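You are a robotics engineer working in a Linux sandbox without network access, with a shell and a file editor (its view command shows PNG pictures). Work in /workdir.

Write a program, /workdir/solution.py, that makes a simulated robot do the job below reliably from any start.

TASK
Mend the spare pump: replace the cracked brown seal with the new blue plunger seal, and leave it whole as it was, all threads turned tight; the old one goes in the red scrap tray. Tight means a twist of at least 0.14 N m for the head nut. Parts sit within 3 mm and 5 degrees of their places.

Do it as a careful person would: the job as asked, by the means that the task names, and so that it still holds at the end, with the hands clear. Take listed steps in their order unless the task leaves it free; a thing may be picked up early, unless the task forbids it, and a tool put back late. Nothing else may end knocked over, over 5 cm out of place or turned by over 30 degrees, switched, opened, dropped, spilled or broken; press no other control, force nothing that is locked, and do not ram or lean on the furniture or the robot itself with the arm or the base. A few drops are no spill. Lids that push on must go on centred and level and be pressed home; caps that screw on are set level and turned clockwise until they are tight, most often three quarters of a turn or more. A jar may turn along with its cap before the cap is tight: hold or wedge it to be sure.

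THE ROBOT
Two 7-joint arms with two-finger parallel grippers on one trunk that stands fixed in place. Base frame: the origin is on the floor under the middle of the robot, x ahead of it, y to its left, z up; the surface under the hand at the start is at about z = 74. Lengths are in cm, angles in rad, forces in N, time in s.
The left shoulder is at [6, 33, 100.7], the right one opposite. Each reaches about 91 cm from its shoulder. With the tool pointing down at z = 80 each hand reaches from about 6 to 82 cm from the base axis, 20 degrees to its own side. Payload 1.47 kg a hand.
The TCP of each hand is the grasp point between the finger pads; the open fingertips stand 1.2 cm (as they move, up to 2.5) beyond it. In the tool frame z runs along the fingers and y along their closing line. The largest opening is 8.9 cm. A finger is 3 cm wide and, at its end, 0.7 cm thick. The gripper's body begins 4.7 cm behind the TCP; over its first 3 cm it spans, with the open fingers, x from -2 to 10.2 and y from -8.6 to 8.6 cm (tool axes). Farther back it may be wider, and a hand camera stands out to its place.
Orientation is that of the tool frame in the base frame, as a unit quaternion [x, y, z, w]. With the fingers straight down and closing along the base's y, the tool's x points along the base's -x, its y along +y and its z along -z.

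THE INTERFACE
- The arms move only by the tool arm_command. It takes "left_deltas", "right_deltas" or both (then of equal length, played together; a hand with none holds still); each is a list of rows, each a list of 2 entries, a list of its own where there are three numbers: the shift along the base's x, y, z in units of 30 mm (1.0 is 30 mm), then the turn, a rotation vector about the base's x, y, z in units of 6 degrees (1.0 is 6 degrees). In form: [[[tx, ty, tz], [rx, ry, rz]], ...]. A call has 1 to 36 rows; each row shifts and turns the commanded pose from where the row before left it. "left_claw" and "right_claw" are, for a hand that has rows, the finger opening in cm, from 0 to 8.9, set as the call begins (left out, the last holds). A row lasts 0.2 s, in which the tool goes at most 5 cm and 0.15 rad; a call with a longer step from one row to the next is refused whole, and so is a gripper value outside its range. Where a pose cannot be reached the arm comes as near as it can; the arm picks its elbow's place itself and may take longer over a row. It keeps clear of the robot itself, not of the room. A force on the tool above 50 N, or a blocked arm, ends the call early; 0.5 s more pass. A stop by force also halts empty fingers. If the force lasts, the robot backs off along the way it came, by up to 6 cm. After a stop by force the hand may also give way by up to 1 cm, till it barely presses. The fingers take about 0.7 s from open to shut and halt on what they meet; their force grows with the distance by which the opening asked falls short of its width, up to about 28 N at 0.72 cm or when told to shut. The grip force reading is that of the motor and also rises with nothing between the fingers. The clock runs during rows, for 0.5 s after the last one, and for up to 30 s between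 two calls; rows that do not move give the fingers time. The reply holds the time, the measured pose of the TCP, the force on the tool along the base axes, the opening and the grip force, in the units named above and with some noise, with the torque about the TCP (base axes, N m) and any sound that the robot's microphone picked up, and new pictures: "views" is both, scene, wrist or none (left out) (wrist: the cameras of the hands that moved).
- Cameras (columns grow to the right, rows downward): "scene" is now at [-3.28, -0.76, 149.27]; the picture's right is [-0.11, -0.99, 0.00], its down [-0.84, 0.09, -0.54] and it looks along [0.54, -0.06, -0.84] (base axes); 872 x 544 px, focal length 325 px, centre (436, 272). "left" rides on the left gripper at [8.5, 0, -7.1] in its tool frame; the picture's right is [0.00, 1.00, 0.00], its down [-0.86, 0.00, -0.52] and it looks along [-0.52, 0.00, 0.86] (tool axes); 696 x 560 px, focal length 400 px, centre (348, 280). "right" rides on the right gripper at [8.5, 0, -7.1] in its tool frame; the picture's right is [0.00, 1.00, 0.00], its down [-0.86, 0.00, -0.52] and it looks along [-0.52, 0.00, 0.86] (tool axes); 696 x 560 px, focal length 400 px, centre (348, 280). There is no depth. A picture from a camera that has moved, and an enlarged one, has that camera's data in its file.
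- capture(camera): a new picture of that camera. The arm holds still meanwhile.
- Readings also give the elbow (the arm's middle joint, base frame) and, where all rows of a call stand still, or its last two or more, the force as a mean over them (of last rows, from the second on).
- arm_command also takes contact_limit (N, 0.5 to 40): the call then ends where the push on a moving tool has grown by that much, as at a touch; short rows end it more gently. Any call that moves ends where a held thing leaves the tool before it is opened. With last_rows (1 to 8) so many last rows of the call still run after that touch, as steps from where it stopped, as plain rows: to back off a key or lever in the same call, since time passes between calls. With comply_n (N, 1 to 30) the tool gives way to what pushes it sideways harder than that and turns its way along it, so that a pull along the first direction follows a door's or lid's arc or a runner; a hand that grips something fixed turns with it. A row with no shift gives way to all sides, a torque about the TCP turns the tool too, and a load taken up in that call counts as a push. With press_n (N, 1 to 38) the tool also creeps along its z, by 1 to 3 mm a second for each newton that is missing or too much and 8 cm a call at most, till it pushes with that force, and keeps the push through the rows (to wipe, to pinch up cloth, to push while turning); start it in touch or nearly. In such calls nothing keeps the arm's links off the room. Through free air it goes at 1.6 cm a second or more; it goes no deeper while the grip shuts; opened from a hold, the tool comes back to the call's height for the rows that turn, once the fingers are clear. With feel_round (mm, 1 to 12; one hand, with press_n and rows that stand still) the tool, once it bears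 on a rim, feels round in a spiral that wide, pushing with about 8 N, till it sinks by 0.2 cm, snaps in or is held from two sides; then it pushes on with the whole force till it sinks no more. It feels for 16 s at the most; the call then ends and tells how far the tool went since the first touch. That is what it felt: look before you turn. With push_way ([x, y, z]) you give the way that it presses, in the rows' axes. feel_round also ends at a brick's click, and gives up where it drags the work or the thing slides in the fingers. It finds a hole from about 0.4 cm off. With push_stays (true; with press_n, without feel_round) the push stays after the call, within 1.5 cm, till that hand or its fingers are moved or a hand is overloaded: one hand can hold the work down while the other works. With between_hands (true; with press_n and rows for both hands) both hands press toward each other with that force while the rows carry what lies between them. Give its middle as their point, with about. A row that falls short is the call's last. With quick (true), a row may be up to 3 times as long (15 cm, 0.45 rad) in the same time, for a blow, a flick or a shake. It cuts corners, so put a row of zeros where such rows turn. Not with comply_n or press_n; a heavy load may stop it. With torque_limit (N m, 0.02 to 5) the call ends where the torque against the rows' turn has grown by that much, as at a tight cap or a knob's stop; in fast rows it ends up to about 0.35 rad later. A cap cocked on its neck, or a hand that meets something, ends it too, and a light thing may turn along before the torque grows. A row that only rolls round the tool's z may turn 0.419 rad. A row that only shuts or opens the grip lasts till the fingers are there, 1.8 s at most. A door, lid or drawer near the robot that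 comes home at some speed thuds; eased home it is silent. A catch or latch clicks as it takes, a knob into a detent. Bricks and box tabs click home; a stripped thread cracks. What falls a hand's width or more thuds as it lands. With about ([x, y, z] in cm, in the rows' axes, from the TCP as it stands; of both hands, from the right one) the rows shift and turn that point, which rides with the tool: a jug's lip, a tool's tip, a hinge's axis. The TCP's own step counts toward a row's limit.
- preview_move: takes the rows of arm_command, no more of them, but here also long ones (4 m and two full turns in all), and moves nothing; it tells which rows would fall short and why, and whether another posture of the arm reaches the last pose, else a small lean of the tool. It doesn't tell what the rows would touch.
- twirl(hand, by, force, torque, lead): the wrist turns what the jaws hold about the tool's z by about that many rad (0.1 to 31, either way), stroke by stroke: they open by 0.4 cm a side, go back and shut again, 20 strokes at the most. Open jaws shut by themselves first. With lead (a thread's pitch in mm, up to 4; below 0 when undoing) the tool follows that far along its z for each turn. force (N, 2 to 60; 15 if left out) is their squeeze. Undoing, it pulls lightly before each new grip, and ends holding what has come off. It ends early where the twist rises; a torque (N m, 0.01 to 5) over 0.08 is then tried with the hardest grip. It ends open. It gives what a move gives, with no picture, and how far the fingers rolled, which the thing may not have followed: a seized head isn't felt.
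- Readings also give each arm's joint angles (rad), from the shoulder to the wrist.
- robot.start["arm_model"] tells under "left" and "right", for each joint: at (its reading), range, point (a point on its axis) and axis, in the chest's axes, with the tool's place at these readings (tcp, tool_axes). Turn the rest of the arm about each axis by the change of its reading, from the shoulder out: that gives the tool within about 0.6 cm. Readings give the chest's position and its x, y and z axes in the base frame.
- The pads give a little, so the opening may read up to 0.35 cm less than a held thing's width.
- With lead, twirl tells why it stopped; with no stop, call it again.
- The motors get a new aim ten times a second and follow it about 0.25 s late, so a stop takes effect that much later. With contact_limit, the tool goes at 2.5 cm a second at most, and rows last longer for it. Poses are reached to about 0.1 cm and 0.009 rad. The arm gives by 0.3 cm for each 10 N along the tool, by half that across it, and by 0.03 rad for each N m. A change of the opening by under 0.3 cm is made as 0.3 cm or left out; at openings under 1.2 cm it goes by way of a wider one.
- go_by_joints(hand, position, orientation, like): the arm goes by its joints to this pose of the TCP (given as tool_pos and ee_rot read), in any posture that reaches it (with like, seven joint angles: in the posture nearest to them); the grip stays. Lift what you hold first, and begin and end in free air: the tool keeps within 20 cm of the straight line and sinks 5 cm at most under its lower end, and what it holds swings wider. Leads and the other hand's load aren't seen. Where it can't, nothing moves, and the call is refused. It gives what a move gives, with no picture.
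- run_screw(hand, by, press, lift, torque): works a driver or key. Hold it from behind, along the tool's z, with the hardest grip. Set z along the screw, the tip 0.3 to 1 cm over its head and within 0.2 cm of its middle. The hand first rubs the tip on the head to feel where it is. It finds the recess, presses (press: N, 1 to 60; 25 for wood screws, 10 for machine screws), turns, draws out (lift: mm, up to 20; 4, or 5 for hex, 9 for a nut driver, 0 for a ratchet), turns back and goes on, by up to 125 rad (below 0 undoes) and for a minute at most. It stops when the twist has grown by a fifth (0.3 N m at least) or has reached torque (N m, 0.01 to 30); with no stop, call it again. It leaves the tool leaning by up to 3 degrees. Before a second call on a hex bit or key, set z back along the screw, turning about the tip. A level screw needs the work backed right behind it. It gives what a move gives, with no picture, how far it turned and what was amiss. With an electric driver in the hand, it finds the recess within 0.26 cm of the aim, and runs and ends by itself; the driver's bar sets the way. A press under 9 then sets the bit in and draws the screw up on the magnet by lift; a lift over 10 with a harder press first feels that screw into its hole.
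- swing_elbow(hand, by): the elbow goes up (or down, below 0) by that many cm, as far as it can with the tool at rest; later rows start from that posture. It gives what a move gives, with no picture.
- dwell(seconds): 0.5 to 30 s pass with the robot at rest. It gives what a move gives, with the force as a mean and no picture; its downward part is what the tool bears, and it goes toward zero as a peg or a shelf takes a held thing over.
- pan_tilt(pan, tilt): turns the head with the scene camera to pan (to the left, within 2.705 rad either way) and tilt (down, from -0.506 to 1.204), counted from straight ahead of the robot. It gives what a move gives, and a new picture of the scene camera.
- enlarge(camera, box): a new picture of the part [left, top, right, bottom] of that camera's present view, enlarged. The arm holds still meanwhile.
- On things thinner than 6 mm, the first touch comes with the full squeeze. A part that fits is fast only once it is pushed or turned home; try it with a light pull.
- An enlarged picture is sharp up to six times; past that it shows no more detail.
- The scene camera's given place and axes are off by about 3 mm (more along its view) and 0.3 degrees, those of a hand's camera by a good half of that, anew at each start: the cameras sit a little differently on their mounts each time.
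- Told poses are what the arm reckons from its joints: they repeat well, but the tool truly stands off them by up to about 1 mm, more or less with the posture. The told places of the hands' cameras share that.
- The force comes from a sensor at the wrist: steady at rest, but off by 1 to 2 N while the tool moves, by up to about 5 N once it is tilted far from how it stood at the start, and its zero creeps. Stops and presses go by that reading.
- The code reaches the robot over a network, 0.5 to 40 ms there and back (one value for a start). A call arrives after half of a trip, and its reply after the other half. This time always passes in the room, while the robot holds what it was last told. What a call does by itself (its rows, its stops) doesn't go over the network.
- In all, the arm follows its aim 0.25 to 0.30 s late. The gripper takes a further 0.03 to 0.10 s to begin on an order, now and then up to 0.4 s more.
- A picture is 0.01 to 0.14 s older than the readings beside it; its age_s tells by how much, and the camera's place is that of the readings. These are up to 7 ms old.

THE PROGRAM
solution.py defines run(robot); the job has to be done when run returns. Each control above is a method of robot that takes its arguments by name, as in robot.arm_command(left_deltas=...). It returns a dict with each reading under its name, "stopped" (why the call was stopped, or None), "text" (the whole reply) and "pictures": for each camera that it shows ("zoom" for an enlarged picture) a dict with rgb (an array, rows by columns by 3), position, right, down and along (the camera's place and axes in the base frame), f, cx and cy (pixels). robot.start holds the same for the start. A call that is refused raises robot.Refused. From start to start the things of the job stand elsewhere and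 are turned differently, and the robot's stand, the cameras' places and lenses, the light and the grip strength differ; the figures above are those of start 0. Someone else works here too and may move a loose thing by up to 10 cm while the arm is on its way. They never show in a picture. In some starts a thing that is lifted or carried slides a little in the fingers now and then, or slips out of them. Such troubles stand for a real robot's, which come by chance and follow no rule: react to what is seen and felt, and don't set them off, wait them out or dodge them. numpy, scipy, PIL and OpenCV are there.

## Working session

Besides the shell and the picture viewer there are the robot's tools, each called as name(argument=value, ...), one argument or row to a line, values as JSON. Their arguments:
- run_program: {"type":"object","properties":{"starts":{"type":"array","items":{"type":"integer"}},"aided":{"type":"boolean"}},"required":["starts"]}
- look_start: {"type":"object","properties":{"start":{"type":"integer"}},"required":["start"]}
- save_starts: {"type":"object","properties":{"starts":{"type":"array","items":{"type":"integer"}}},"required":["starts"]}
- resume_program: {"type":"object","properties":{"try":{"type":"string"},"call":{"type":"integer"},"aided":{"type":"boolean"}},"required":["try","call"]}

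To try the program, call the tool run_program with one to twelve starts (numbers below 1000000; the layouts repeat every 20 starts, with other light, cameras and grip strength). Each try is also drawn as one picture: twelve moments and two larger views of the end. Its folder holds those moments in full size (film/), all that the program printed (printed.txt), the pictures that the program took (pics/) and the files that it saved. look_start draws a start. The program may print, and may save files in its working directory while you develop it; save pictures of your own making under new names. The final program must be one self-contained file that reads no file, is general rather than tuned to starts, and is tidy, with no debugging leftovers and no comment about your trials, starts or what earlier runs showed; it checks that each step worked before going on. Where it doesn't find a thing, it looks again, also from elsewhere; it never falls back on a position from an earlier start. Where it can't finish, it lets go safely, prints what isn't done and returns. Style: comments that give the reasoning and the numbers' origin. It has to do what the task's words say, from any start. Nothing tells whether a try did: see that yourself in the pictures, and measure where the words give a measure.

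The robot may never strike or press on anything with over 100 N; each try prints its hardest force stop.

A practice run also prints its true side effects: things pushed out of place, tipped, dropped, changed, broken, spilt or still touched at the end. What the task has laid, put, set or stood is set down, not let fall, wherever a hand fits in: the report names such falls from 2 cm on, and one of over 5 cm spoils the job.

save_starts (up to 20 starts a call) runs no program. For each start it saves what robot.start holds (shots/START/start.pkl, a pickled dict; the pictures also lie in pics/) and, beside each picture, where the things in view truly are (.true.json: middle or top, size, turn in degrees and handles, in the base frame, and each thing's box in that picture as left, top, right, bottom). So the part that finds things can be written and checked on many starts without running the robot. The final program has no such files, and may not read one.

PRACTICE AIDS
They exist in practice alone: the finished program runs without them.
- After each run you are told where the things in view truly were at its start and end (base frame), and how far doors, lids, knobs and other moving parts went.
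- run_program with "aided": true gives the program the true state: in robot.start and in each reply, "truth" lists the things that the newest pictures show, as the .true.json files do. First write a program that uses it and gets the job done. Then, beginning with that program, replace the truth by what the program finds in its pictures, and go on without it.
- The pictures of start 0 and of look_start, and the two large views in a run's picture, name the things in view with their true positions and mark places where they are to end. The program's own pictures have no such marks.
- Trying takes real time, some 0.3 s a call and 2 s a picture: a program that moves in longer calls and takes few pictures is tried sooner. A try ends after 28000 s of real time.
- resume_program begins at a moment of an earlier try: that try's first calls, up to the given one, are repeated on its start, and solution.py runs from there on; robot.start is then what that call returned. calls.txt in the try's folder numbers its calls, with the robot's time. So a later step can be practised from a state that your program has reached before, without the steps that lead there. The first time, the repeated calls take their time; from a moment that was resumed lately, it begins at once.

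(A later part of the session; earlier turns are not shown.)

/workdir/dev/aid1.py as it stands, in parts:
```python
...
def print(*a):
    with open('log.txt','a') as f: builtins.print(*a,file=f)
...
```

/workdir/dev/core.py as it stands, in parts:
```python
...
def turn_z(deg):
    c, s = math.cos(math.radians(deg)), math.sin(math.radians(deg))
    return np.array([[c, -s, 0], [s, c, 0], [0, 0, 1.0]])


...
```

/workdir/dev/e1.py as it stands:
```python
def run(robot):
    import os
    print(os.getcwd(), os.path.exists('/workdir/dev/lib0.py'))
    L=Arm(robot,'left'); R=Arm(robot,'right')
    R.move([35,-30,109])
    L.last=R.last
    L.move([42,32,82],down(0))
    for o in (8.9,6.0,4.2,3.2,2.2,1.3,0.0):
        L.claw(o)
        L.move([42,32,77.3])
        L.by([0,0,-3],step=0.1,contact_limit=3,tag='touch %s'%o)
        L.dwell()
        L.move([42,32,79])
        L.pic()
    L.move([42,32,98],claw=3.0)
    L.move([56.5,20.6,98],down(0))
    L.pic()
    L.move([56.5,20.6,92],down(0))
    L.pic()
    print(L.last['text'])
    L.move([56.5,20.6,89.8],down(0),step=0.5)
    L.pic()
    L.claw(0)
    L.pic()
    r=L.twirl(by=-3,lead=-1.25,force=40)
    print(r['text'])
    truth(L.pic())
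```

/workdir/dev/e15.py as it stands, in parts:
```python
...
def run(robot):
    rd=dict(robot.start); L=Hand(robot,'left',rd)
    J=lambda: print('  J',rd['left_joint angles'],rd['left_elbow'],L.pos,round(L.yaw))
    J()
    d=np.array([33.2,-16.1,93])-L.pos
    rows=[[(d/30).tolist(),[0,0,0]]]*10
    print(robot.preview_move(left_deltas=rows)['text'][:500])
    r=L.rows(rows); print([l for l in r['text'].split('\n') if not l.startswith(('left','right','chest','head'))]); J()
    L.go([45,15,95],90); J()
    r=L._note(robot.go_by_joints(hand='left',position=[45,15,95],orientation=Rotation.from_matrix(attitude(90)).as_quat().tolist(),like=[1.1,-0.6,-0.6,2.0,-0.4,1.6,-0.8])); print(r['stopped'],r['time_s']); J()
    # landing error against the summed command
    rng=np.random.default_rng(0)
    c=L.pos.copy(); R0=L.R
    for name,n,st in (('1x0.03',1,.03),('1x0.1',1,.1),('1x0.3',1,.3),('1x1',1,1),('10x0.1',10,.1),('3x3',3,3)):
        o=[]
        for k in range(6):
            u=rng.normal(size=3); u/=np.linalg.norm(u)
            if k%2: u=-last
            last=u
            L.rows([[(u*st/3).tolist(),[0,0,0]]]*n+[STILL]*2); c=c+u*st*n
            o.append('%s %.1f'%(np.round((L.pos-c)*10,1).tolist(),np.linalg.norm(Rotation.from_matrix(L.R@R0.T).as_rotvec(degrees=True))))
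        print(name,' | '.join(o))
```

View /tmp/a.png

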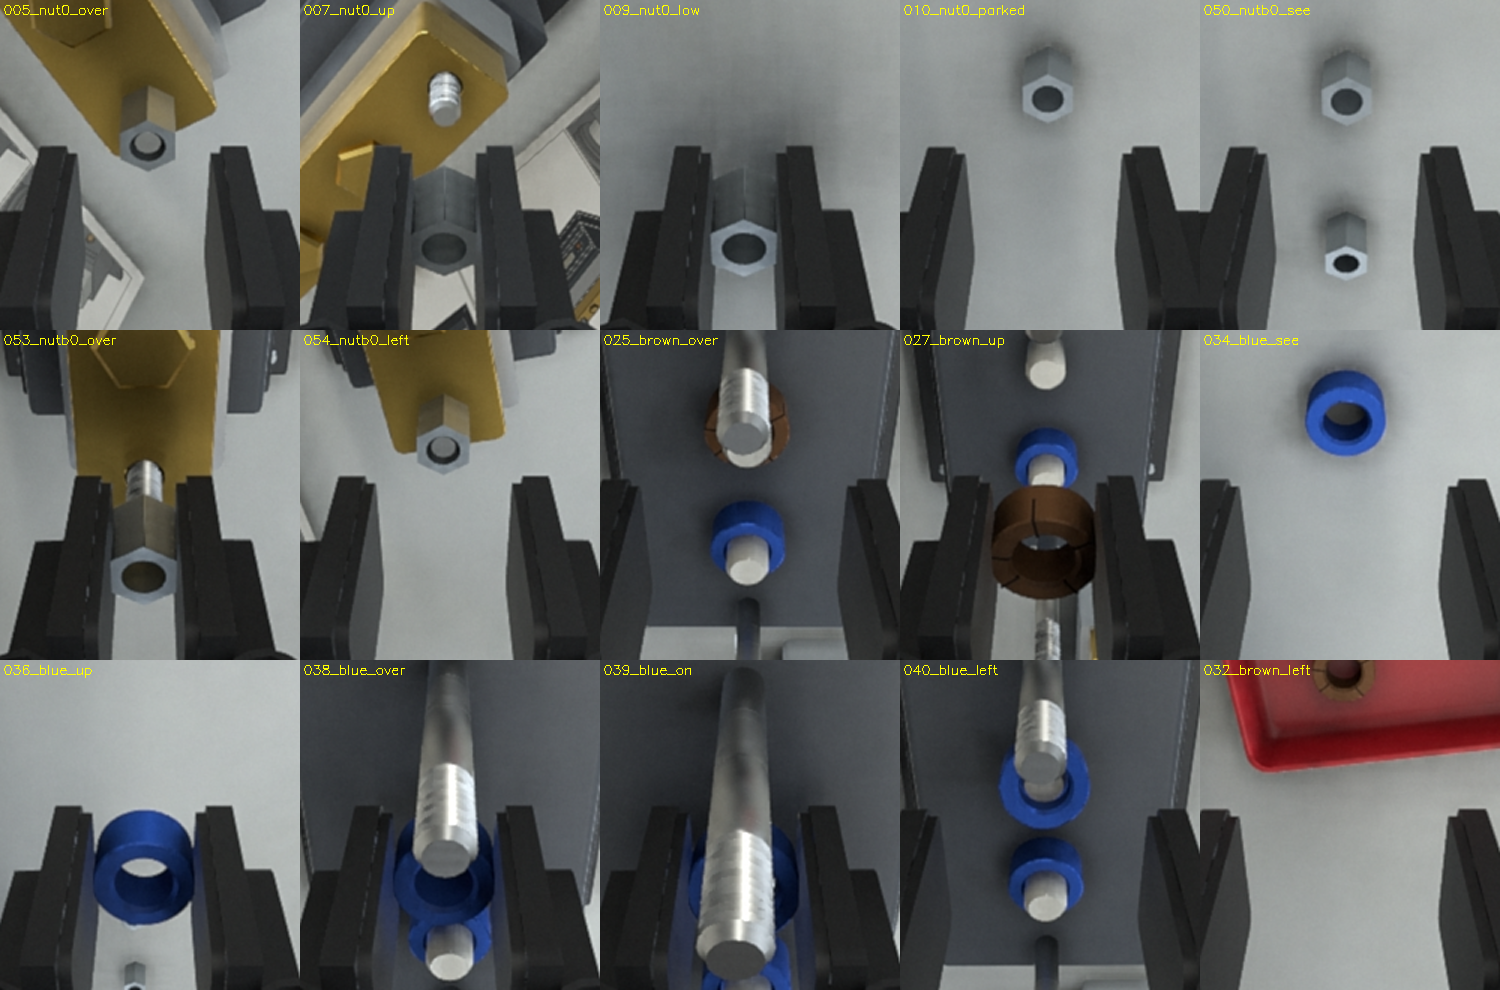

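```bash
cd /workdir; cat > dev/vis.py <<'E'


class View:
    """A picture with its camera's place (`eye`) and axes (columns right, down, along)."""

    def __init__(self, picture, mount=(np.zeros(3), np.eye(3))):
        self.rgb = np.asarray(picture['rgb'], np.float32)
        told = np.array([picture['right'], picture['down'], picture['along']], float).T
        self.eye = np.array(picture['position'], float) + told @ mount[0]
        self.axes = told @ mount[1]
        self.f, self.centre = picture['f'], np.array([picture['cx'], picture['cy']]) - PIXEL_HALF
        self.smooth = cv2.GaussianBlur(self.rgb, (0, 0), 0.7)
        self.open = np.ones(self.rgb.shape[:2], np.uint8)

    def project(self, points):
        local = (np.asarray(points, float) - self.eye) @ self.axes
        return self.centre + self.f * local[..., :2] / np.maximum(local[..., 2:], 0.1)

    def on_level(self, pixels, z):
        flat = (np.asarray(pixels, float) - self.centre) / self.f
        ray = np.concatenate([flat, np.ones_like(flat[..., :1])], -1) @ self.axes.T
        return self.eye + ray * (z - self.eye[2]) / np.minimum(ray[..., 2:], -1e-3)

    def sample(self, image, pixels):
        grid = np.asarray(pixels, np.float32).reshape(-1, pixels.shape[-2], 2)
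        values = cv2.remap(image, grid, None, cv2.INTER_LINEAR, borderMode=cv2.BORDER_CONSTANT)
        return values.reshape(pixels.shape[:-1] + image.shape[2:])

    def shows(self, points):
        return self.sample(self.open, self.project(points)) > 0

    def hide(self, corners):
        cv2.fillConvexPoly(self.open, cv2.convexHull(self.project(corners).round().astype(np.int32)), 0)


def polygon(n, radius, at=(0, 0), phase=0.0):
    a = np.radians(phase + np.arange(n) * 360 / n)
    return np.stack([np.cos(a), np.sin(a)], 1) * radius + at


def oblong(length, width, corner=0.02, at=(0, 0)):
    a = np.radians([q * 90 + k * 30 for q in range(4) for k in range(4)])
    signs = np.repeat([[1, 1], [-1, 1], [-1, -1], [1, -1]], 4, 0)
    return signs * [length / 2 - corner, width / 2 - corner] + corner * np.stack([np.cos(a), np.sin(a)], 1) + at


class Prism:
    """An upright convex prism, with a bore if `bore` gives its radius."""

    def __init__(self, outline, low, high, bore=0.0, edges='top foot sides'):
        self.outline, self.low, self.high, self.bore, self.kinds = outline, low, high, bore, edges
        step = np.roll(outline, -1, 0) - outline
        self.normals = np.stack([step[:, 1], -step[:, 0]], 1) / np.linalg.norm(step, axis=1)[:, None]

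    def segments(self, eye):
        here, there = self.outline, np.roll(self.outline, -1, 0)
        facing = ((eye[:2] - here) * self.normals).sum(1) > 0
        at = lambda xy, z: np.column_stack([xy, np.full(len(xy), z)])
        found = [np.zeros((0, 2, 3))]
        for kind, z, seen in (('top', self.high, eye[2] > self.high), ('foot', self.low, eye[2] < self.low)):
            if kind in self.kinds:
                found.append(np.stack([at(here, z), at(there, z)], 1)[facing | seen])
                if self.bore and seen:
                    rim = polygon(24, self.bore, here.mean(0))
                    found.append(np.stack([at(rim, z), at(np.roll(rim, -1, 0), z)], 1))
        if 'sides' in self.kinds:
            found.append(np.stack([at(here, self.low), at(here, self.high)], 1)[facing != np.roll(facing, 1)])
        return np.concatenate(found)

    def blocks(self, points, eye):
        normals = np.vstack([np.column_stack([self.normals, np.zeros(len(self.normals))]), [0, 0, 1], [0, 0, -1]])
        offsets = np.concatenate([(self.outline * self.normals).sum(1), [self.high, -self.low]])
        outside = points @ normals.T - offsets
        rate = (eye - points) @ normals.T
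        cross = -outside / np.where(abs(rate) < 1e-9, 1e-9, rate)
        enter = np.where(rate < 0, cross, 0).max(1).clip(0)
        leave = np.where(rate >= 0, cross, 1).min(1)
        return leave - enter > 1e-3


def edge_points(shape, eye, spacing):
    """Points on the edges of a shape (a list of prisms) that the eye sees, and the edges' directions."""
    points, ways = [], []
    for part in shape:
        segments = part.segments(eye)
        if not len(segments):
            continue
        span = segments[:, 1] - segments[:, 0]
        length = np.linalg.norm(span, axis=1)
        ends = np.cumsum(length)
        along = np.arange(spacing / 2, ends[-1], spacing)
        k = np.searchsorted(ends, along)
        way = span[k] / length[k, None]
        p = segments[k, 1] - way * (ends[k] - along)[:, None]
        seen = np.ones(len(p), bool)
        for other in shape:
            if other is not part:
                seen &= ~other.blocks(p, eye)
        points.append(p[seen])
        ways.append(way[seen])
    return np.concatenate(points), np.concatenate(ways)


class Pose:
    def __init__(self, at, R=np.eye(3)):
        self.at, self.R = np.array(at, float), R
        self.match = 0.0

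    yaw = property(lambda self: math.degrees(math.atan2(self.R[1, 0], self.R[0, 0])))
    tilt = property(lambda self: math.degrees(math.acos(min(1.0, self.R[2, 2]))))

    def place(self, points):
        return np.asarray(points) @ self.R.T + self.at


def outline_in(view, shape, pose, every=3.0):
    """The shape's visible edge points in space and in the picture, with the edges' normals there."""
    spacing = every * np.linalg.norm(pose.at - view.eye) / view.f
    points, ways = edge_points(shape, (view.eye - pose.at) @ pose.R, spacing)
    points, ways = pose.place(points), ways @ pose.R.T
    seen = view.shows(points)
    points, ways = points[seen], ways[seen]
    pixels = view.project(points)
    tangent = view.project(points + 0.01 * ways) - pixels
    tangent /= np.linalg.norm(tangent, axis=1)[:, None] + 1e-12
    return points, pixels, tangent[:, ::-1] * [1, -1]


def contrast(ahead, behind):
    return np.linalg.norm(ahead - behind, axis=-1) / (np.linalg.norm(ahead + behind, axis=-1) / 2 + 40)


def nearest_edges(view, pixels, normals, reach):
    """For each point, how far along its normal the best edge lies (px), and whether there is one."""
    steps = np.arange(-reach - 1.5, reach + 1.6, 0.5)
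    line = pixels[:, None] + steps[:, None] * normals[:, None]
    tangent = normals[:, None, ::-1] * [1, -1]
    colours = sum(view.sample(view.smooth, line + k * tangent) for k in (-1, 0, 1)) / 3
    slope = np.linalg.norm(colours[:, 4:] - colours[:, :-4], axis=-1)
    strength = contrast(colours[:, 4:], colours[:, :-4])[:, 1:-1]
    before, peak, after = slope[:, :-2], slope[:, 1:-1], slope[:, 2:]
    offsets = steps[3:-3] + 0.25 * (before - after) / np.minimum(before - 2 * peak + after, -1e-6)
    merit = np.sqrt(strength) * np.exp(-0.5 * (steps[3:-3] / (0.7 * reach)) ** 2)
    merit *= (peak >= before) & (peak > after) & (strength > 0.035)
    best = merit.argmax(1)
    rows = np.arange(len(best))
    return offsets[rows, best], merit[rows, best] > 0


def fit(views, shape, pose, play, reaches=(6, 4, 3, 2, 2, 1.5, 1.5), axes=np.eye(3), pivot=None):
    """Slide a shape onto the edges in the pictures.

    `play` is how far it may plausibly shift (cm) along and turn (degrees) about the three `axes`.
    The result's `match` is the share of its edge points that have an edge within a pixel.
    """
    pose = Pose(pose.at, pose.R)
    scale = np.concatenate([play[:3], np.radians(play[3:])])
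    moved = np.zeros(6)
    for reach in reaches:
        centre = pose.at if pivot is None else pivot
        rows, gaps, total = [], [], 0
        for view in views:
            points, pixels, normals = outline_in(view, shape, pose)
            if len(points) < 8:
                continue
            gap, found = nearest_edges(view, pixels, normals, reach)
            motions = [np.tile(a, (len(points), 1)) for a in axes.T] + [np.cross(a, points - centre) for a in axes.T]
            slopes = [((view.project(points + 1e-4 * m) - pixels) * normals).sum(1) / 1e-4 for m in motions]
            rows.append(np.array(slopes).T[found] * scale)
            gaps.append(gap[found])
            total += len(points)
        if not rows:
            return pose
        rows, gaps = np.concatenate(rows), np.concatenate(gaps)
        step = np.zeros(6)
        for _ in range(4):
            weight = 1 / (1 + ((gaps - rows @ step) / (0.25 * reach)) ** 2) ** 2
            step = np.linalg.solve((rows.T * weight) @ rows + np.eye(6), (rows.T * weight) @ gaps - moved)
        moved += step
        turn = Rotation.from_rotvec(axes @ (step * scale)[3:]).as_matrix()
        pose.at = centre + turn @ (pose.at - centre) + axes @ (step * scale)[:3]
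        pose.R = turn @ pose.R
        pose.match = (abs(gaps - rows @ step) < 1).sum() / total
    return pose
E
cat > dev/off.py <<'E'
# offline helpers
import sys,pickle,glob
sys.path.insert(0,'/workdir/dev')
import os
PIXEL_HALF=0.5
DEBUG=0
for _f in os.environ.get('PARTS','core vis').split(): exec(open('/workdir/dev/%s.py'%_f).read())
np.set_printoptions(precision=3,suppress=True,linewidth=150)
def load(run,tag):
    f=sorted(glob.glob('/workdir/runs/%s/shot_*[0-9]_%s.pkl'%(run,tag))); return pickle.load(open(f[0],'rb')) if f else None
def tru(p,name,near=None):
    c=[t for t in p['truth'] if name in t['name'] and 'centre' in t]
    if near is not None: c.sort(key=lambda t:np.linalg.norm(np.array(t['centre'])-near))
    return c[0] if c else None
def overlay(view,items,box=None,w=700,pad=15,text=''):
    px=[outline_in(view,s,p)[1] for s,p in items]
    if box is None:
        a=np.concatenate(px); c=(a.min(0)+a.max(0))/2; h=(a.max(0)-a.min(0)).max()/2+pad; box=[c[0]-h,c[1]-h,c[0]+h,c[1]+h]
    k=w/(box[2]-box[0]); M=np.array([[k,0,-k*box[0]],[0,k,-k*box[1]]])
    im=cv2.warpAffine(view.rgb.astype(np.uint8)[:,:,::-1],M,(w,int(k*(box[3]-box[1])+.5)),flags=cv2.INTER_CUBIC)
    for a in px:
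        for q in a: cv2.circle(im,tuple(((q-box[:2])*k*8).round().astype(int).tolist()),8,(255,0,255),-1,cv2.LINE_AA,3)
    cv2.putText(im,text,(3,14),0,0.45,(0,255,255),1)
    return im
def sheet(ims,cols):
    h=max(i.shape[0] for i in ims); w=max(i.shape[1] for i in ims); o=np.zeros((-(-len(ims)//cols)*h,cols*w,3),np.uint8)
    for k,i in enumerate(ims): o[k//cols*h:k//cols*h+i.shape[0],k%cols*w:k%cols*w+i.shape[1]]=i
    cv2.imwrite('/tmp/a.png',o)
E
cat > /tmp/t1.py <<'E'
exec(open('/workdir/dev/off.py').read())
HEAD=[Prism(oblong(13.2,3.2,.25),-2,0,edges='top sides')]
NUT=[Prism(polygon(6,.75,phase=30),-1.6,0,bore=.43)]
ims=[]
for tag in ('headz0','headz90'):
    p=load('016_start8',tag); v=View(p); print(v.f,v.centre,v.rgb.shape)
    h=fit([v],HEAD,Pose([51.5,0,87],turn_z(-90)),[.5,.5,.5,0,0,2],reaches=(12,9,6,4,3,2,2))
    print(tag,h.at,h.yaw,h.match); it=[(HEAD,h)]
    for s in (5.6,-5.6):
        n=fit([v],NUT,Pose(h.place([s,0,1.6]),turn_z(-90)),[.3,.3,.3,0,0,5]); print('   ',n.at,n.yaw,n.match); it.append((NUT,n))
    ims.append(overlay(v,it,box=[0,0,*v.rgb.shape[1::-1]],w=780))
sheet(ims,2)
E
python3 /tmp/t1.py
```

```text
695.7 [347.5 364.7] (560, 696, 3)
headz0 [51.439  0.049 86.79 ] -89.81658175350908 0.7980198019801981
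    [51.186 -5.365 88.831] -89.67356899637912 0.967741935483871
    [51.399  5.644 88.363] -89.56707179944635 0.17777777777777778
695.7 [347.5 364.7] (560, 696, 3)
headz90 [51.462 -0.148 87.591] -89.82051814242536 0.42038216560509556
    [51.525 -5.736 88.953] -90.0189611062277 0.23931623931623933
    [51.416  5.461 89.206] -89.87840190918538 0.175
```

View /tmp/a.png

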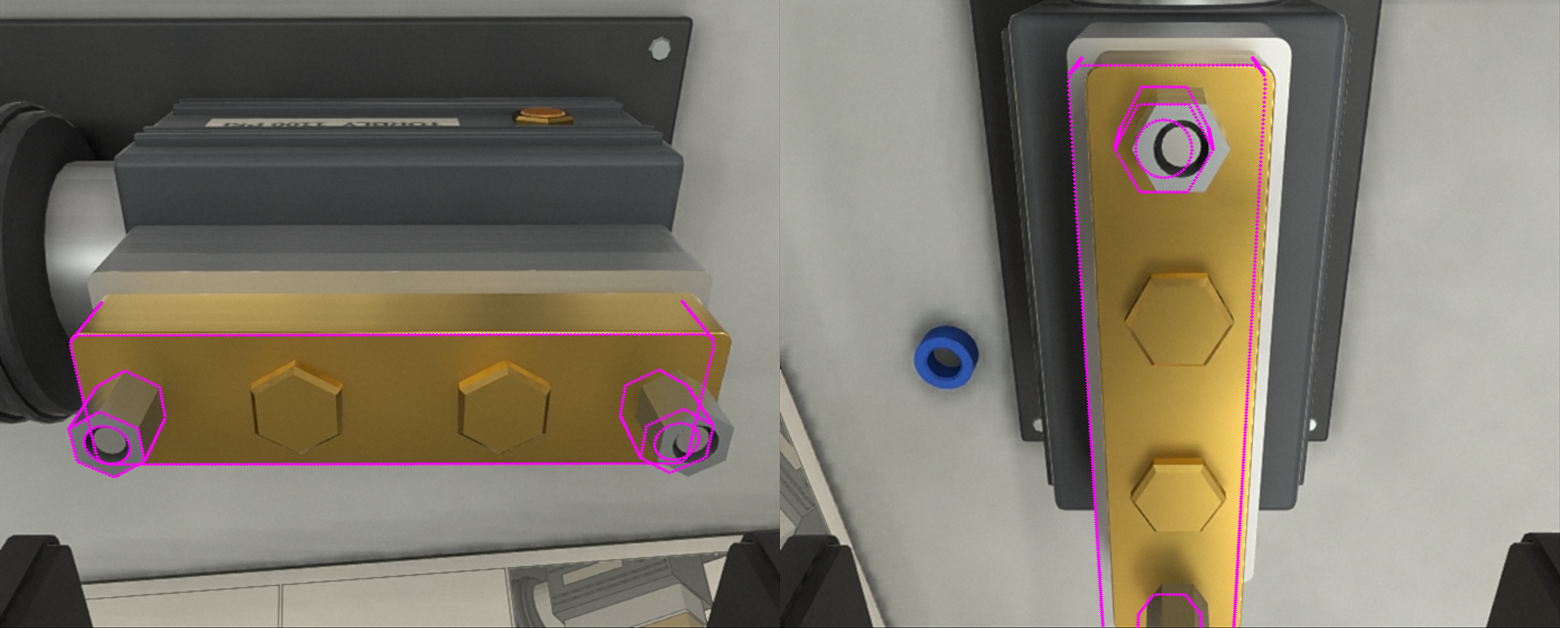

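```bash
cd /workdir; cat >> dev/vis.py <<'E'


def edge_tensor(view):
    blurred = cv2.GaussianBlur(view.rgb, (0, 0), 1.2)
    level = np.linalg.norm(blurred, axis=2, keepdims=True) + 40
    gx, gy = (cv2.Sobel(blurred, cv2.CV_32F, k, 1 - k, scale=0.125) / level for k in (1, 0))
    return np.dstack([(gx * gx).sum(2), (gx * gy).sum(2), (gy * gy).sum(2)])


def scan(view, shape, poses, radius, axes=np.eye(3)):
    """Try each pose at all shifts within `radius` along two `axes`; the best of each, best first."""
    if not hasattr(view, 'tensor'):
        view.tensor = edge_tensor(view)
    results = []
    for pose in poses:
        points, _, normals = outline_in(view, shape, pose)
        if len(points) < 8:
            continue
        keep = slice(None, None, 1 + len(points) // 150)
        points, (nx, ny) = points[keep], normals[keep].T
        pitch = 1.5 * np.linalg.norm(pose.at - view.eye) / view.f
        line = np.arange(-int(radius / pitch), int(radius / pitch) + 1) * pitch
        shifts = np.stack(np.meshgrid(line, line), -1).reshape(-1, 2) @ axes.T[:2]
        xx, xy, yy = np.moveaxis(view.sample(view.tensor, view.project(points + shifts[:, None])), -1, 0)
        across = np.sqrt((xx * nx * nx + 2 * xy * nx * ny + yy * ny * ny).clip(0))
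        along = np.sqrt((xx + yy - across ** 2).clip(0))
        score = ((across - along) / (across + along + 0.02)).mean(1)
        best = Pose(pose.at + shifts[score.argmax()], pose.R)
        best.match = score.max()
        results.append(best)
    return sorted(results, key=lambda p: -p.match)
E
cat > /tmp/t1.py <<'E'
exec(open('/workdir/dev/off.py').read())
HEAD=[Prism(oblong(13.2,3.2,.3),-2,0,edges='top sides')]+[Prism(polygon(6,1.04,(s,0),phase=30),0,.5,edges='top') for s in (-2.1,2.1)]
NUT=[Prism(polygon(6,.75,phase=30),-1.6,0,bore=.43)]
ims=[]
for tag in ('headz0','headz90','head180','head270'):
    p=load('016_start8',tag); v=View(p)
    h=scan(v,HEAD,[Pose([51.5,0,z],turn_z(-90)) for z in (86.7,87,87.3)],.6)[0]; print(h.at,h.match)
    h=fit([v],HEAD,h,[.5,.5,.5,0,0,2],reaches=(4,3,2,2,1.5))
    print(tag,h.at,h.yaw,h.match); it=[(HEAD,h)]
    for s in (5.6,-5.6):
        n=scan(v,NUT,[Pose(h.place([s,0,1.6]),turn_z(a)) for a in range(0,60,6)],.3)
        if not n: continue
        m=n[0].match
        n=fit([v],NUT,n[0],[.3,.3,.3,0,0,5],reaches=(3,2,2,1.5)); print('   ',n.at,round(n.yaw,1),round(m,2),round(n.match,2)); it.append((NUT,n))
    ims.append(overlay(v,it,box=[0,0,*v.rgb.shape[1::-1]],w=780))
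sheet(ims[:2],2)
E
python3 /tmp/t1.py
```

```text
[51.25   0.285 87.   ] 0.5511441129932495
headz0 [51.233  0.276 87.064] -90.08515911527921 0.6608695652173913
    [51.179 -5.361 88.84 ] 30.3 0.55 0.97
    [51.14   5.801 88.85 ] 30.2 0.55 0.97
[51.215 -0.071 87.   ] 0.5917043239742984
headz90 [51.227 -0.112 87.129] -89.80220838526239 0.8688271604938271
    [51.258 -5.727 88.914] 30.0 0.62 0.82
    [51.221  5.548 88.752] 29.9 0.6 1.0
[51.683 -0.061 87.3  ] 0.6281654153782814
head180 [51.594 -0.078 87.178] -90.02847165021525 0.7914572864321608
    [51.624 -5.687 88.775] 29.5 0.52 0.95
    [51.572  5.553 88.751] 30.5 0.43 0.76
[51.561  0.368 87.3  ] 0.5472552147502734
head270 [51.562  0.318 87.208] -89.83038101111494 0.865
    [51.589 -5.255 88.84 ] 29.3 0.54 0.97
    [51.555  5.933 88.958] 30.2 0.65 0.82
```

View /tmp/a.png

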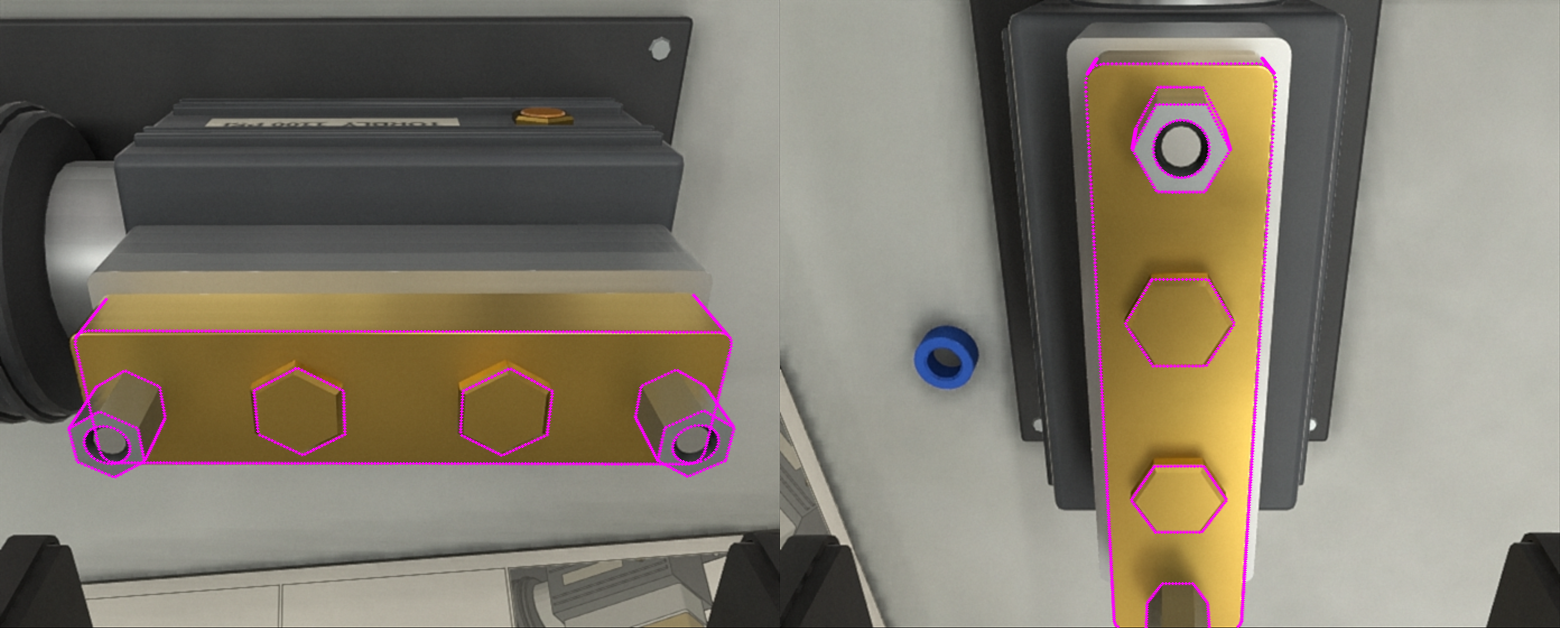

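```bash
cd /workdir/runs/016_start8; cat > /tmp/t2.py <<'E'
exec(open('/workdir/dev/off.py').read())
ims=[]
for tag,box in (('fingz8.9',[0,0,696,560]),('fingz4.0',[0,20,348,300+140]),('side90_3.2',None)):
    p=load('016_start8',tag); im=p['rgb'][:,:,::-1].astype(float); im=(255*(im/255)**0.55).astype(np.uint8)
    if box is None:
        v=View(p); c=v.project(p['pos']).astype(int); box=[c[0]-90,c[1]-130,c[0]+90,c[1]+70]
    im=im[box[1]:box[3],box[0]:box[2]]; k=500/im.shape[0]; ims.append(cv2.resize(im,None,fx=k,fy=k,interpolation=cv2.INTER_CUBIC)); print(tag,box,k,p['opening'],p['f'],p['cx'],p['cy'])
cv2.imwrite('/tmp/a.png',np.hstack([i[:499] for i in ims]))
E
python3 /tmp/t2.py
```

```text
fingz8.9 [0, 0, 696, 560] 0.8928571428571429 8.83 1392.0 758.6 -102.8
fingz4.0 [0, 20, 348, 440] 1.1904761904761905 4.0 861.5 348.0 -21.5
side90_3.2 [np.int64(256), np.int64(101), np.int64(436), np.int64(301)] 2.5 3.17 400.0 348.0 280.0
```

View /tmp/a.png

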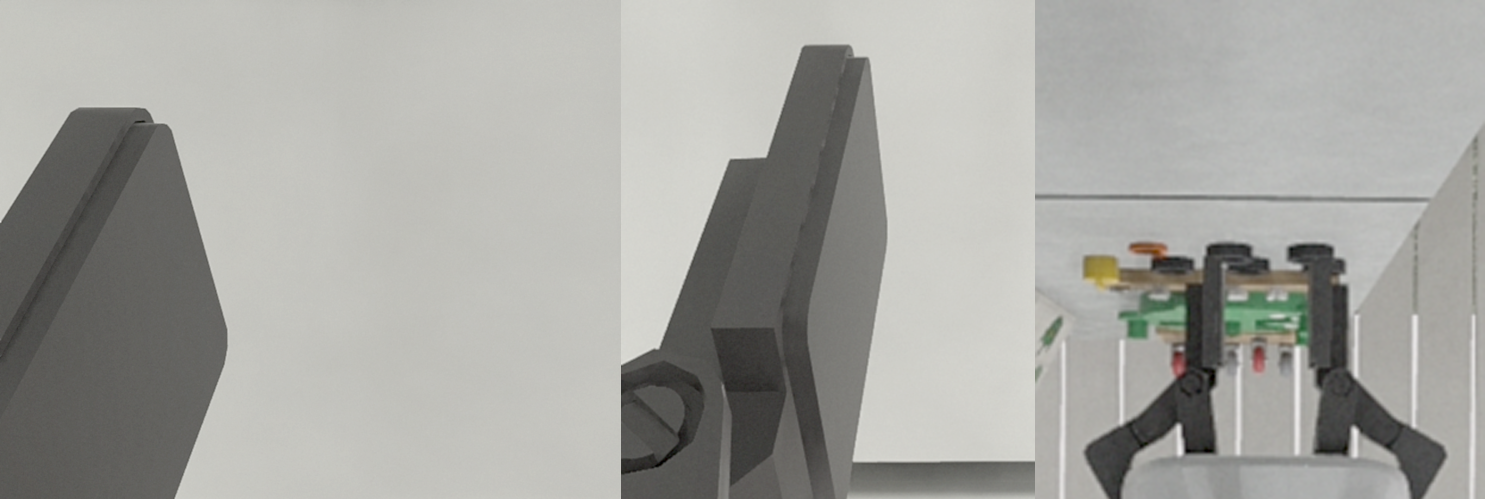

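```bash
cd /workdir; cat > dev/cal1.py <<'E'
exec(open('/workdir/dev/off.py').read())
from scipy.optimize import least_squares
F2T=np.array([[0,1,0],[0,0,1],[1,0,0.]])  # object X=tool z, Y=tool x, Z=tool y
def fingers(d,gap,tip):
    wp,rp,tp,wd,rd,td,back=d; out=[]
    for s in (1,-1):
        a,b=sorted([s*gap/2,s*(gap/2+td)]); out.append(Prism(oblong(4.6,wd,rd,(tip-back-2.3,0)),a,b))
        a,b=sorted([s*(gap/2+td),s*(gap/2+td+tp)]); out.append(Prism(oblong(4.6,wp,rp,(tip-2.3,0)),a,b))
    return out
def segdist(view,shape,pose,q,n):
    S=np.concatenate([p.segments((view.eye-pose.at)@pose.R) for p in shape]); S=view.project(pose.place(S.reshape(-1,3))).reshape(-1,2,2)
    a=S[:,0]; d=S[:,1]-a; L2=(d*d).sum(1)+1e-12
    t=(((q[:,None]-a)*d).sum(2)/L2).clip(0,1); e=q[:,None]-a-t[...,None]*d
    par=abs((n[:,None]*d).sum(2))/np.sqrt(L2)
    k=((e*e).sum(2)+(par>.6)*100).argmin(1); return (e[np.arange(len(q)),k]*n).sum(1)
def mounted(p,m):
    v=View.__new__(View); told=np.array([p['right'],p['down'],p['along']],float).T
    v.eye=np.array(p['position'])+told@m[:3]; v.axes=told@Rotation.from_rotvec(m[3:],degrees=True).as_matrix(); v.f=p['f']; v.centre=np.array([p['cx'],p['cy']])-PIXEL_HALF
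    return v
def full(p,m): return View(p,(m[:3],Rotation.from_rotvec(m[3:],degrees=True).as_matrix()))
if __name__=='__main__':
  cams=[]
  for s in range(20):
    d=pickle.load(open(f'/workdir/shots/{s}/start.pkl','rb'))
    for side in ('left','right'):
        p=dict(d['pictures'][side],pos=np.array(d[side+'_tool_pos']),R=Rotation.from_quat(d[side+'_ee_rot']).as_matrix(),state=0); cams.append([p])
  told=np.array([np.concatenate([c[0]['R'].T@(c[0]['position']-c[0]['pos']),c[0]['R'].T@c[0]['along'],c[0]['R'].T@c[0]['right'],[c[0]['f']]]) for c in cams])
  print('told mount mean',told.mean(0),'\n sd',told.std(0))
  for run in ('019_start0','019_start2','019_start3','019_start13'):
    for side in ('left','right'):
        ps=[pickle.load(open(f,'rb')) for f in sorted(glob.glob(f'/workdir/runs/{run}/shot*fing*'))]; cams.append([dict(p,state=int('shut' in p['tag'])) for p in ps if p['side']==side])
  cams.append([dict(load('016_start8',t),state=s) for t,s in (('fing8.9',0),('fingz8.9',0),('fing0',1),('fingz0',1))])
  D=np.array([3.1,.2,.55,2.9,.2,.2,.1, 8.87,1.21, 0.,2.43]); M=np.zeros((len(cams),6))
  shape=lambda D,p: fingers(D[:7],*D[7+2*p['state']:9+2*p['state']])
  pose=lambda p: Pose(p['pos'],p['R']@F2T)
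  def cut(v,p):
      v.open[int(v.project(p['pos']+p['R']@[1.5,0,-.6+1.2*p['state']])[1]):]=0; return v
  for i,c in enumerate(cams):
      p=c[0]; v=cut(View(p),p); b=scan(v,shape(D,p),[Pose(p['pos']+z*v.axes[:,2],p['R']@F2T) for z in (-.4,-.2,0,.2,.4)],.6,v.axes)[0]
      M[i,:3]=-(b.at-p['pos'])@v.axes
  for it,reach in enumerate((5,3,2,1.5)):
    obs=[]
    for i,c in enumerate(cams):
        for p in c:
            v=cut(full(p,M[i]),p); X,px,n=outline_in(v,shape(D,p),pose(p),every=4*p['f']/400); k=p['f']/400
            g,ok=nearest_edges(v,px,n,reach*k); q=px+g[:,None]*n
            ok&=contrast(v.sample(v.smooth,q+2*n),v.sample(v.smooth,q-2*n))>.4
            obs.append((i,p,q[ok],n[ok],k))
    def res(D,i,m): return np.concatenate([segdist(mounted(p,m),shape(D,p),pose(p),q,n)/k for j,p,q,n,k in obs if j==i and len(q)])
    sg=np.array([.15]*3+[.17]*3)
    for inner in range(2):
        N=len(D)+M.size; H=np.zeros((N,N)); b=np.zeros(N); rs=[]
        for i in range(len(cams)):
            r=res(D,i,M[i]); rs.append(r); J=np.array([(res(D+1e-4*e,i,M[i])-r)/1e-4 for e in np.eye(len(D))]+[(res(D,i,M[i]+1e-4*e)-r)/1e-4 for e in np.eye(6)]).T
            w=1/(1+(r/(.25*reach))**2)**2*(abs(J).max(1)<300); ix=np.r_[:len(D),len(D)+6*i:len(D)+6*i+6]
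            H[np.ix_(ix,ix)]+=(J.T*w)@J; b[ix]-=(J.T*w)@r
            H[ix[-6:],ix[-6:]]+=1/sg**2; b[ix[-6:]]-=M[i]/sg**2
        H[range(len(D)),range(len(D))]+=100; H[9,9]+=1e6
        x=np.linalg.solve(H,b); D=D+x[:len(D)]; M=M+x[len(D):].reshape(-1,6)
    print(it,D,'med res',np.median(abs(np.concatenate(rs))).round(3))
  print('mount mean',M.mean(0),'sd',M.std(0)); print(M[-9:])
  pickle.dump((D,M),open('/tmp/cal.pkl','wb'))
  sheet([overlay(cut(full(p,M[-1]),p),[(shape(D,p),pose(p))],box=[0,0,696,560],w=600) for p in (cams[-1][1],cams[-1][3])],2)
E
time python3 dev/cal1.py
```

```text
told mount mean [  8.499  -0.007  -7.137  -0.517  -0.      0.856   0.      1.      0.    400.   ] 
 sd [0.07  0.064 0.023 0.001 0.001 0.001 0.001 0.    0.001 0.   ]
0 [ 3.286  0.388  0.486  2.831  0.29   0.129 -0.002  9.003  1.103 -0.     2.306] med res 0.233
1 [ 3.362  0.402  0.478  2.866  0.293  0.118 -0.015  8.98   1.069 -0.     2.261] med res 0.098
2 [ 3.42   0.398  0.477  2.912  0.283  0.116 -0.017  8.944  1.034 -0.     2.221] med res 0.091
3 [ 3.465  0.395  0.476  2.958  0.281  0.115 -0.017  8.916  1.006 -0.     2.189] med res 0.089
mount mean [ 0.004  0.004  0.004  0.001 -0.009  0.011] sd [0.121 0.112 0.187 0.028 0.055 0.102]
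[[ 0.153  0.09   0.09  -0.013  0.02   0.142]
 [-0.025  0.095 -0.142 -0.025 -0.038 -0.044]
 [ 0.124  0.123 -0.093 -0.034 -0.012  0.161]
 [-0.072  0.005  0.157  0.015 -0.053 -0.033]
 [-0.038 -0.124  0.342  0.038 -0.017  0.176]
 [-0.117  0.126  0.111 -0.018 -0.05   0.026]
 [-0.125 -0.126 -0.264  0.017 -0.163 -0.107]
 [ 0.178 -0.044 -0.146  0.013  0.046 -0.148]
 [-0.196  0.083  0.14  -0.016 -0.17   0.141]]
real	0m18.964s
user	0m18.599s
sys	0m0.492s
```

View /tmp/a.png

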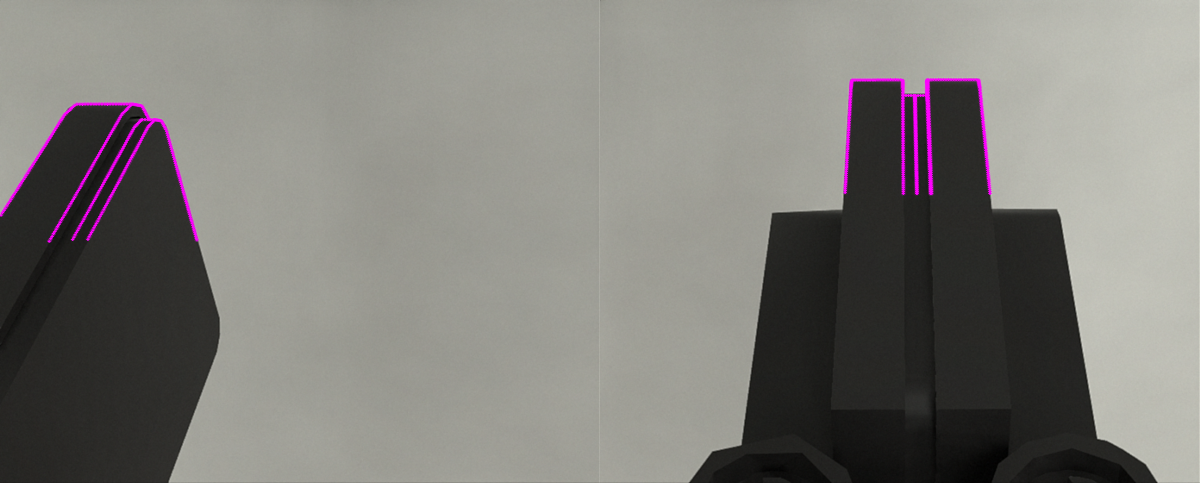

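```bash
cd /workdir; python3 - <<'E'
s=open('dev/vis.py').read()
s=s.replace("return offsets[rows, best], merit[rows, best] > 0","return offsets[rows, best], strength[rows, best] * (merit[rows, best] > 0)")
s=s.replace("""            gap, found = nearest_edges(view, pixels, normals, reach)
""","""            gap, strength = nearest_edges(view, pixels, normals, reach)
            found = strength > 0
            trust.append(np.minimum(1, strength[found] / 0.2))
""").replace("rows, gaps, total = [], [], 0","rows, gaps, trust, total = [], [], [], 0")
s=s.replace("rows, gaps = np.concatenate(rows), np.concatenate(gaps)","rows, gaps, trust = np.concatenate(rows), np.concatenate(gaps), np.concatenate(trust)")
s=s.replace("weight = 1 / (1 +","weight = 4 * trust / (1 +")
open('dev/vis.py','w').write(s)
s=open('dev/cal1.py').read()
s=s.replace("oblong(4.6,wd,rd,(tip-back-2.3,0))","oblong(4.0,wd,rd,(tip-back-2.0,0))").replace("oblong(4.6,wp,rp,(tip-2.3,0))","oblong(1.8,wp,rp,(tip-.9,0))")
s=s.replace("v.open[int(v.project(p['pos']+p['R']@[1.5,0,-.6+1.2*p['state']])[1]):]=0; return v","return v")
s=s.replace("q=px+g[:,None]*n\n","q=px+g[:,None]*n; ok=ok>0\n")
s=s.replace("D=np.array([3.1,.2,.55,2.9,.2,.2,.1, 8.87,1.21, 0.,2.43])","D=np.array([3.2,.35,.49,2.8,.29,.12,.05, 8.9,1.2, 0.,2.4])").replace("H[9,9]+=1e6","H[9,9]+=1e6; H[7,7]+=1e6")
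s=s.replace("(5,3,2,1.5)","(5,4,3,2,1.5,1.5)").replace("print(M[-9:])","print(M[-1])").replace("cams[-1][1],cams[-1][3]","cams[-1][1],cams[-1][0]")
open('dev/cal1.py','w').write(s)
E
python3 dev/cal1.py | tail -5; cat > /tmp/t3.py <<'E'
__name__='x'
exec(open('/workdir/dev/cal1.py').read())
D,M=pickle.load(open('/tmp/cal.pkl','rb'))
NUT=[Prism(polygon(6,.75,phase=30),-1.6,0,bore=.43)]
for tag in 'head0 head90 head180 head270 nutz0 nutz90 nutz180 nutz270'.split():
    p=load('016_start8',tag); v=full(p,M[-1]); o=[]
    for s in (5.6,-5.6):
        n=scan(v,NUT,[Pose([51.5,s,88.6],turn_z(30))],.3)
        if n: n=fit([v],NUT,n[0],[.3,.3,.3,0,0,5],reaches=(3,2,2,1.5)); n2=fit([v],NUT,Pose(v.on_level(v.project(n.at),88.6),n.R),[.3,.3,0,0,0,5],reaches=(3,2,2,1.5)); o.append('%s %.2f %s'%(n.at,n.match,n2.at[:2]))
    print(tag,*o)
E
python3 /tmp/t3.py
```

```text
3 [ 3.416  0.378  0.479  2.939  0.293  0.115 -0.021  8.903  0.999 -0.003  2.181] med res 0.106
4 [ 3.417  0.373  0.48   2.937  0.289  0.115 -0.022  8.903  0.994 -0.003  2.177] med res 0.096
5 [ 3.416  0.367  0.481  2.935  0.286  0.115 -0.025  8.904  0.991 -0.003  2.173] med res 0.092
mount mean [ 0.007  0.037  0.023  0.004 -0.01   0.011] sd [0.112 0.108 0.188 0.03  0.053 0.094]
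[-0.184  0.095  0.154 -0.039 -0.225  0.18 ]
head0 [51.35   5.566 88.735] 0.93 [51.44   5.631] [51.306 -5.595 88.79 ] 0.94 [51.436 -5.675]
head90 [51.495  5.748 88.641] 0.89 [51.495  5.792] [51.48  -5.549 88.803] 0.77 [51.48  -5.509]
head180 [51.427  5.802 88.681] 0.76 [51.378  5.837] [51.405 -5.455 88.646] 0.97 [51.377 -5.473]
head270 [51.336  5.755 88.845] 0.84 [51.337  5.713] [51.315 -5.435 88.756] 0.96 [51.31  -5.596]
nutz0 [51.326  5.609 88.8  ] 0.97 [51.498  5.614]
nutz90 [51.506  5.62  88.794] 0.90 [51.493  5.78 ]
nutz180 [51.51   5.784 88.831] 0.92 [51.315  5.767]
nutz270 [51.301  5.811 88.812] 0.86 [51.312  5.631]
```

```bash
cd /workdir; cat > dev/shapes.py <<'E'


def finger_shape():
    """The wide-open fingers' pads and plates; the prisms' x, y, z are the tool's z, x, y."""
    shape = []
    for side in (1, -1):
        shape.append(Prism(oblong(4.0, 2.935, 0.29, (-0.985, 0)), *sorted([side * 4.452, side * 4.567])))
        shape.append(Prism(oblong(1.8, 3.416, 0.37, (0.091, 0)), *sorted([side * 4.567, side * 5.048])))
    return shape


def find_mount(picture, pos, R):
    view, shape = View(picture), finger_shape()
    told = Pose(pos, R[:, [2, 0, 1]])
    guesses = [Pose(pos + depth * view.axes[:, 2], told.R) for depth in np.arange(-0.6, 0.61, 0.15)]
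    rough = scan(view, shape, guesses, 0.6, view.axes)[0]
    seen = fit([view], shape, rough, [0.5, 0.5, 0.5, 0.17, 0.17, 0.17], axes=view.axes, pivot=view.eye)
    back = told.R @ seen.R.T
    eye = told.at + back @ (view.eye - seen.at)
    return (view.axes.T @ (eye - view.eye), view.axes.T @ back @ view.axes), seen.match


NUT = [Prism(polygon(6, 0.755, phase=30), -0.8, 0.8, bore=0.43)]
SEAL = [Prism(polygon(32, 1.075), -0.55, 0.55, bore=0.65)]
HEAD = [Prism(oblong(13.2, 3.2, 0.3), -2, 0, edges='top sides')] + [Prism(polygon(6, 1.04, (s, 0), 30), 0, 0.5, edges='top') for s in (-2.1, 2.1)]
E
sed -i "s/'core vis'/'core vis shapes'/" dev/off.py; cat >> dev/off.py <<'E'
_mounts={}
def mount(run,side):
    if (run,side) not in _mounts:
        p=[q for q in (pickle.load(open(f,'rb')) for f in sorted(glob.glob(f'/workdir/runs/{run}/shot*fing_open*'))) if q['side']==side][0]
        _mounts[run,side]=find_mount(p,p['pos'],p['R'])
    return _mounts[run,side][0]
def cview(run,tag):
    p=load(run,tag)
    return (None,None) if p is None else (p,View(p,mount(run,p['side'])))
RUNS=['019_start0','019_start2','019_start3','019_start13']
E
cat > /tmp/t4.py <<'E'
exec(open('/workdir/dev/off.py').read())
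allr={}
for run in RUNS+['018_start10','018_start15']:
    m=mount(run,'left'); print(run,m[0],Rotation.from_matrix(m[1]).as_rotvec(degrees=True),round(_mounts[run,'left'][1],2))
    for grp,tags,name,shape in (('pumpnut','pump pump_whole','nut',NUT),('over','nut0_over nut1_over','nut',NUT),('held','nut0_off nut0_up nut0_carried nut0_low nut1_up nut1_carried nut1_low nutb0_up nutb1_up','nut',NUT),('table','nut0_parked nut1_parked nutb0_see nutb1_see','nut',NUT),('heldseal','brown_up brown_carried','brown',SEAL),('blue','blue_see','blue',SEAL),('heldblue','blue_up blue_carried','blue',SEAL)):
        E=[];ms=[]
        if '018' in run and grp not in('pumpnut','held'): continue
        for tag in tags.split():
            p,v=cview(run,tag)
            if p is None or ('018' in run and 'nut1' in tag): continue
            t=tru(p,name,p['pos']); c=np.array(t['centre'])
            if 'held' in grp and np.linalg.norm(c-p['pos'])>3 or t['tilt']>3: continue
            if name!='nut' and grp=='blue': c[2]=74.55
            b=scan(v,shape,[Pose(c+[0,0,dz],turn_z(t['yaw'])) for dz in (-.15,0,.15)],.3)[0]
            n=fit([v],shape,b,[.3,.3,.3,0,0,5],reaches=(3,2,2,1.5)); E.append((n.at-c)@p['R']); ms.append(n.match)
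        if E: print('    %-8s'%grp,len(E),np.mean(E,0).round(2),np.std(E,0).round(2),round(min(ms),2)); allr.setdefault(grp,[]).append(np.mean(E,0))
for k,v in allr.items(): print(k,np.mean(v,0).round(2),np.std(v,0).round(2))
E
python3 /tmp/t4.py
```

```text
019_start0 [0.154 0.129 0.104] [0.091 0.009 0.137] 0.6
    pumpnut  2 [-0.15  0.02  0.08] [0.01 0.01 0.01] 0.82
    over     2 [-0.05 -0.02 -0.07] [0.02 0.02 0.04] 0.94
    held     9 [-0.05  0.03 -0.11] [0.07 0.04 0.06] 0.72
    table    4 [ 0.    0.02 -0.05] [0.01 0.02 0.02] 0.84
    heldseal 2 [-0.19 -0.02  0.16] [0.03 0.   0.11] 0.68
    blue     1 [-0.    0.04 -0.1 ] [0. 0. 0.] 0.84
    heldblue 2 [-0.32 -0.    0.28] [0.1  0.   0.15] 0.58
019_start2 [ 0.124  0.186 -0.119] [0.064 0.116 0.422] 0.54
    pumpnut  2 [-0.21  0.04  0.07] [0.02 0.02 0.  ] 0.96
    over     2 [-0.1   0.02 -0.1 ] [0.03 0.   0.01] 0.93
    held     7 [-0.05  0.09 -0.14] [0.12 0.06 0.15] 0.67
    table    4 [ 0.04  0.04 -0.13] [0.01 0.02 0.03] 0.74
    heldseal 2 [-0.15  0.02  0.13] [0.02 0.03 0.07] 0.65
    blue     1 [-0.02  0.03 -0.22] [0. 0. 0.] 0.87
    heldblue 2 [-0.33 -0.01  0.18] [0.08 0.03 0.08] 0.57
019_start3 [-0.048 -0.111  0.363] [0.007 0.022 0.171] 0.61
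    pumpnut  1 [-0.03 -0.01 -0.04] [0. 0. 0.] 0.91
    over     2 [-0.05 -0.04 -0.11] [0.01 0.   0.05] 0.96
    held     9 [-0.12  0.02 -0.05] [0.05 0.03 0.06] 0.67
    table    4 [-0.06  0.02 -0.03] [0.04 0.02 0.02] 0.84
    heldseal 2 [-0.15 -0.    0.03] [0.01 0.02 0.04] 0.68
    blue     1 [ 0.05  0.   -0.22] [0. 0. 0.] 0.87
    heldblue 2 [-0.41 -0.01  0.31] [0.09 0.   0.07] 0.69
019_start13 [-0.157 -0.093 -0.285] [ 0.028  0.048 -0.03 ] 0.58
    pumpnut  2 [-0.09  0.01 -0.02] [0.02 0.   0.  ] 0.92
    over     2 [-0.   -0.02 -0.09] [0.03 0.01 0.03] 0.97
    held     9 [-0.01 -0.04 -0.09] [0.05 0.06 0.04] 0.75
    table    4 [-0.03  0.   -0.1 ] [0.02 0.03 0.02] 0.95
    heldseal 2 [-0.16  0.03  0.15] [0.01 0.02 0.  ] 0.67
    blue     1 [ 0.13  0.07 -0.27] [0. 0. 0.] 0.89
    heldblue 2 [-0.44  0.02  0.41] [0.03 0.03 0.01] 0.72
018_start10 [ 0.119 -0.006 -0.219] [-0.002  0.017 -0.066] 0.57
    pumpnut  1 [-0.05  0.01  0.05] [0. 0. 0.] 0.93
    held     4 [-0.01 -0.01  0.06] [0.05 0.06 0.03] 0.69
018_start15 [-0.051  0.009  0.152] [0.004 0.051 0.082] 0.62
    pumpnut  1 [-0.04 -0.02  0.05] [0. 0. 0.] 0.9
    held     4 [ 0.02 -0.07 -0.06] [0.04 0.07 0.06] 0.67
pumpnut [-0.09  0.01  0.03] [0.07 0.02 0.05]
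over [-0.05 -0.01 -0.09] [0.03 0.02 0.02]
held [-0.04  0.   -0.06] [0.05 0.05 0.06]
table [-0.01  0.02 -0.08] [0.04 0.02 0.04]
heldseal [-0.16  0.01  0.12] [0.02 0.02 0.05]
blue [ 0.04  0.03 -0.2 ] [0.06 0.02 0.06]
heldblue [-0.37 -0.    0.29] [0.05 0.01 0.08]
```

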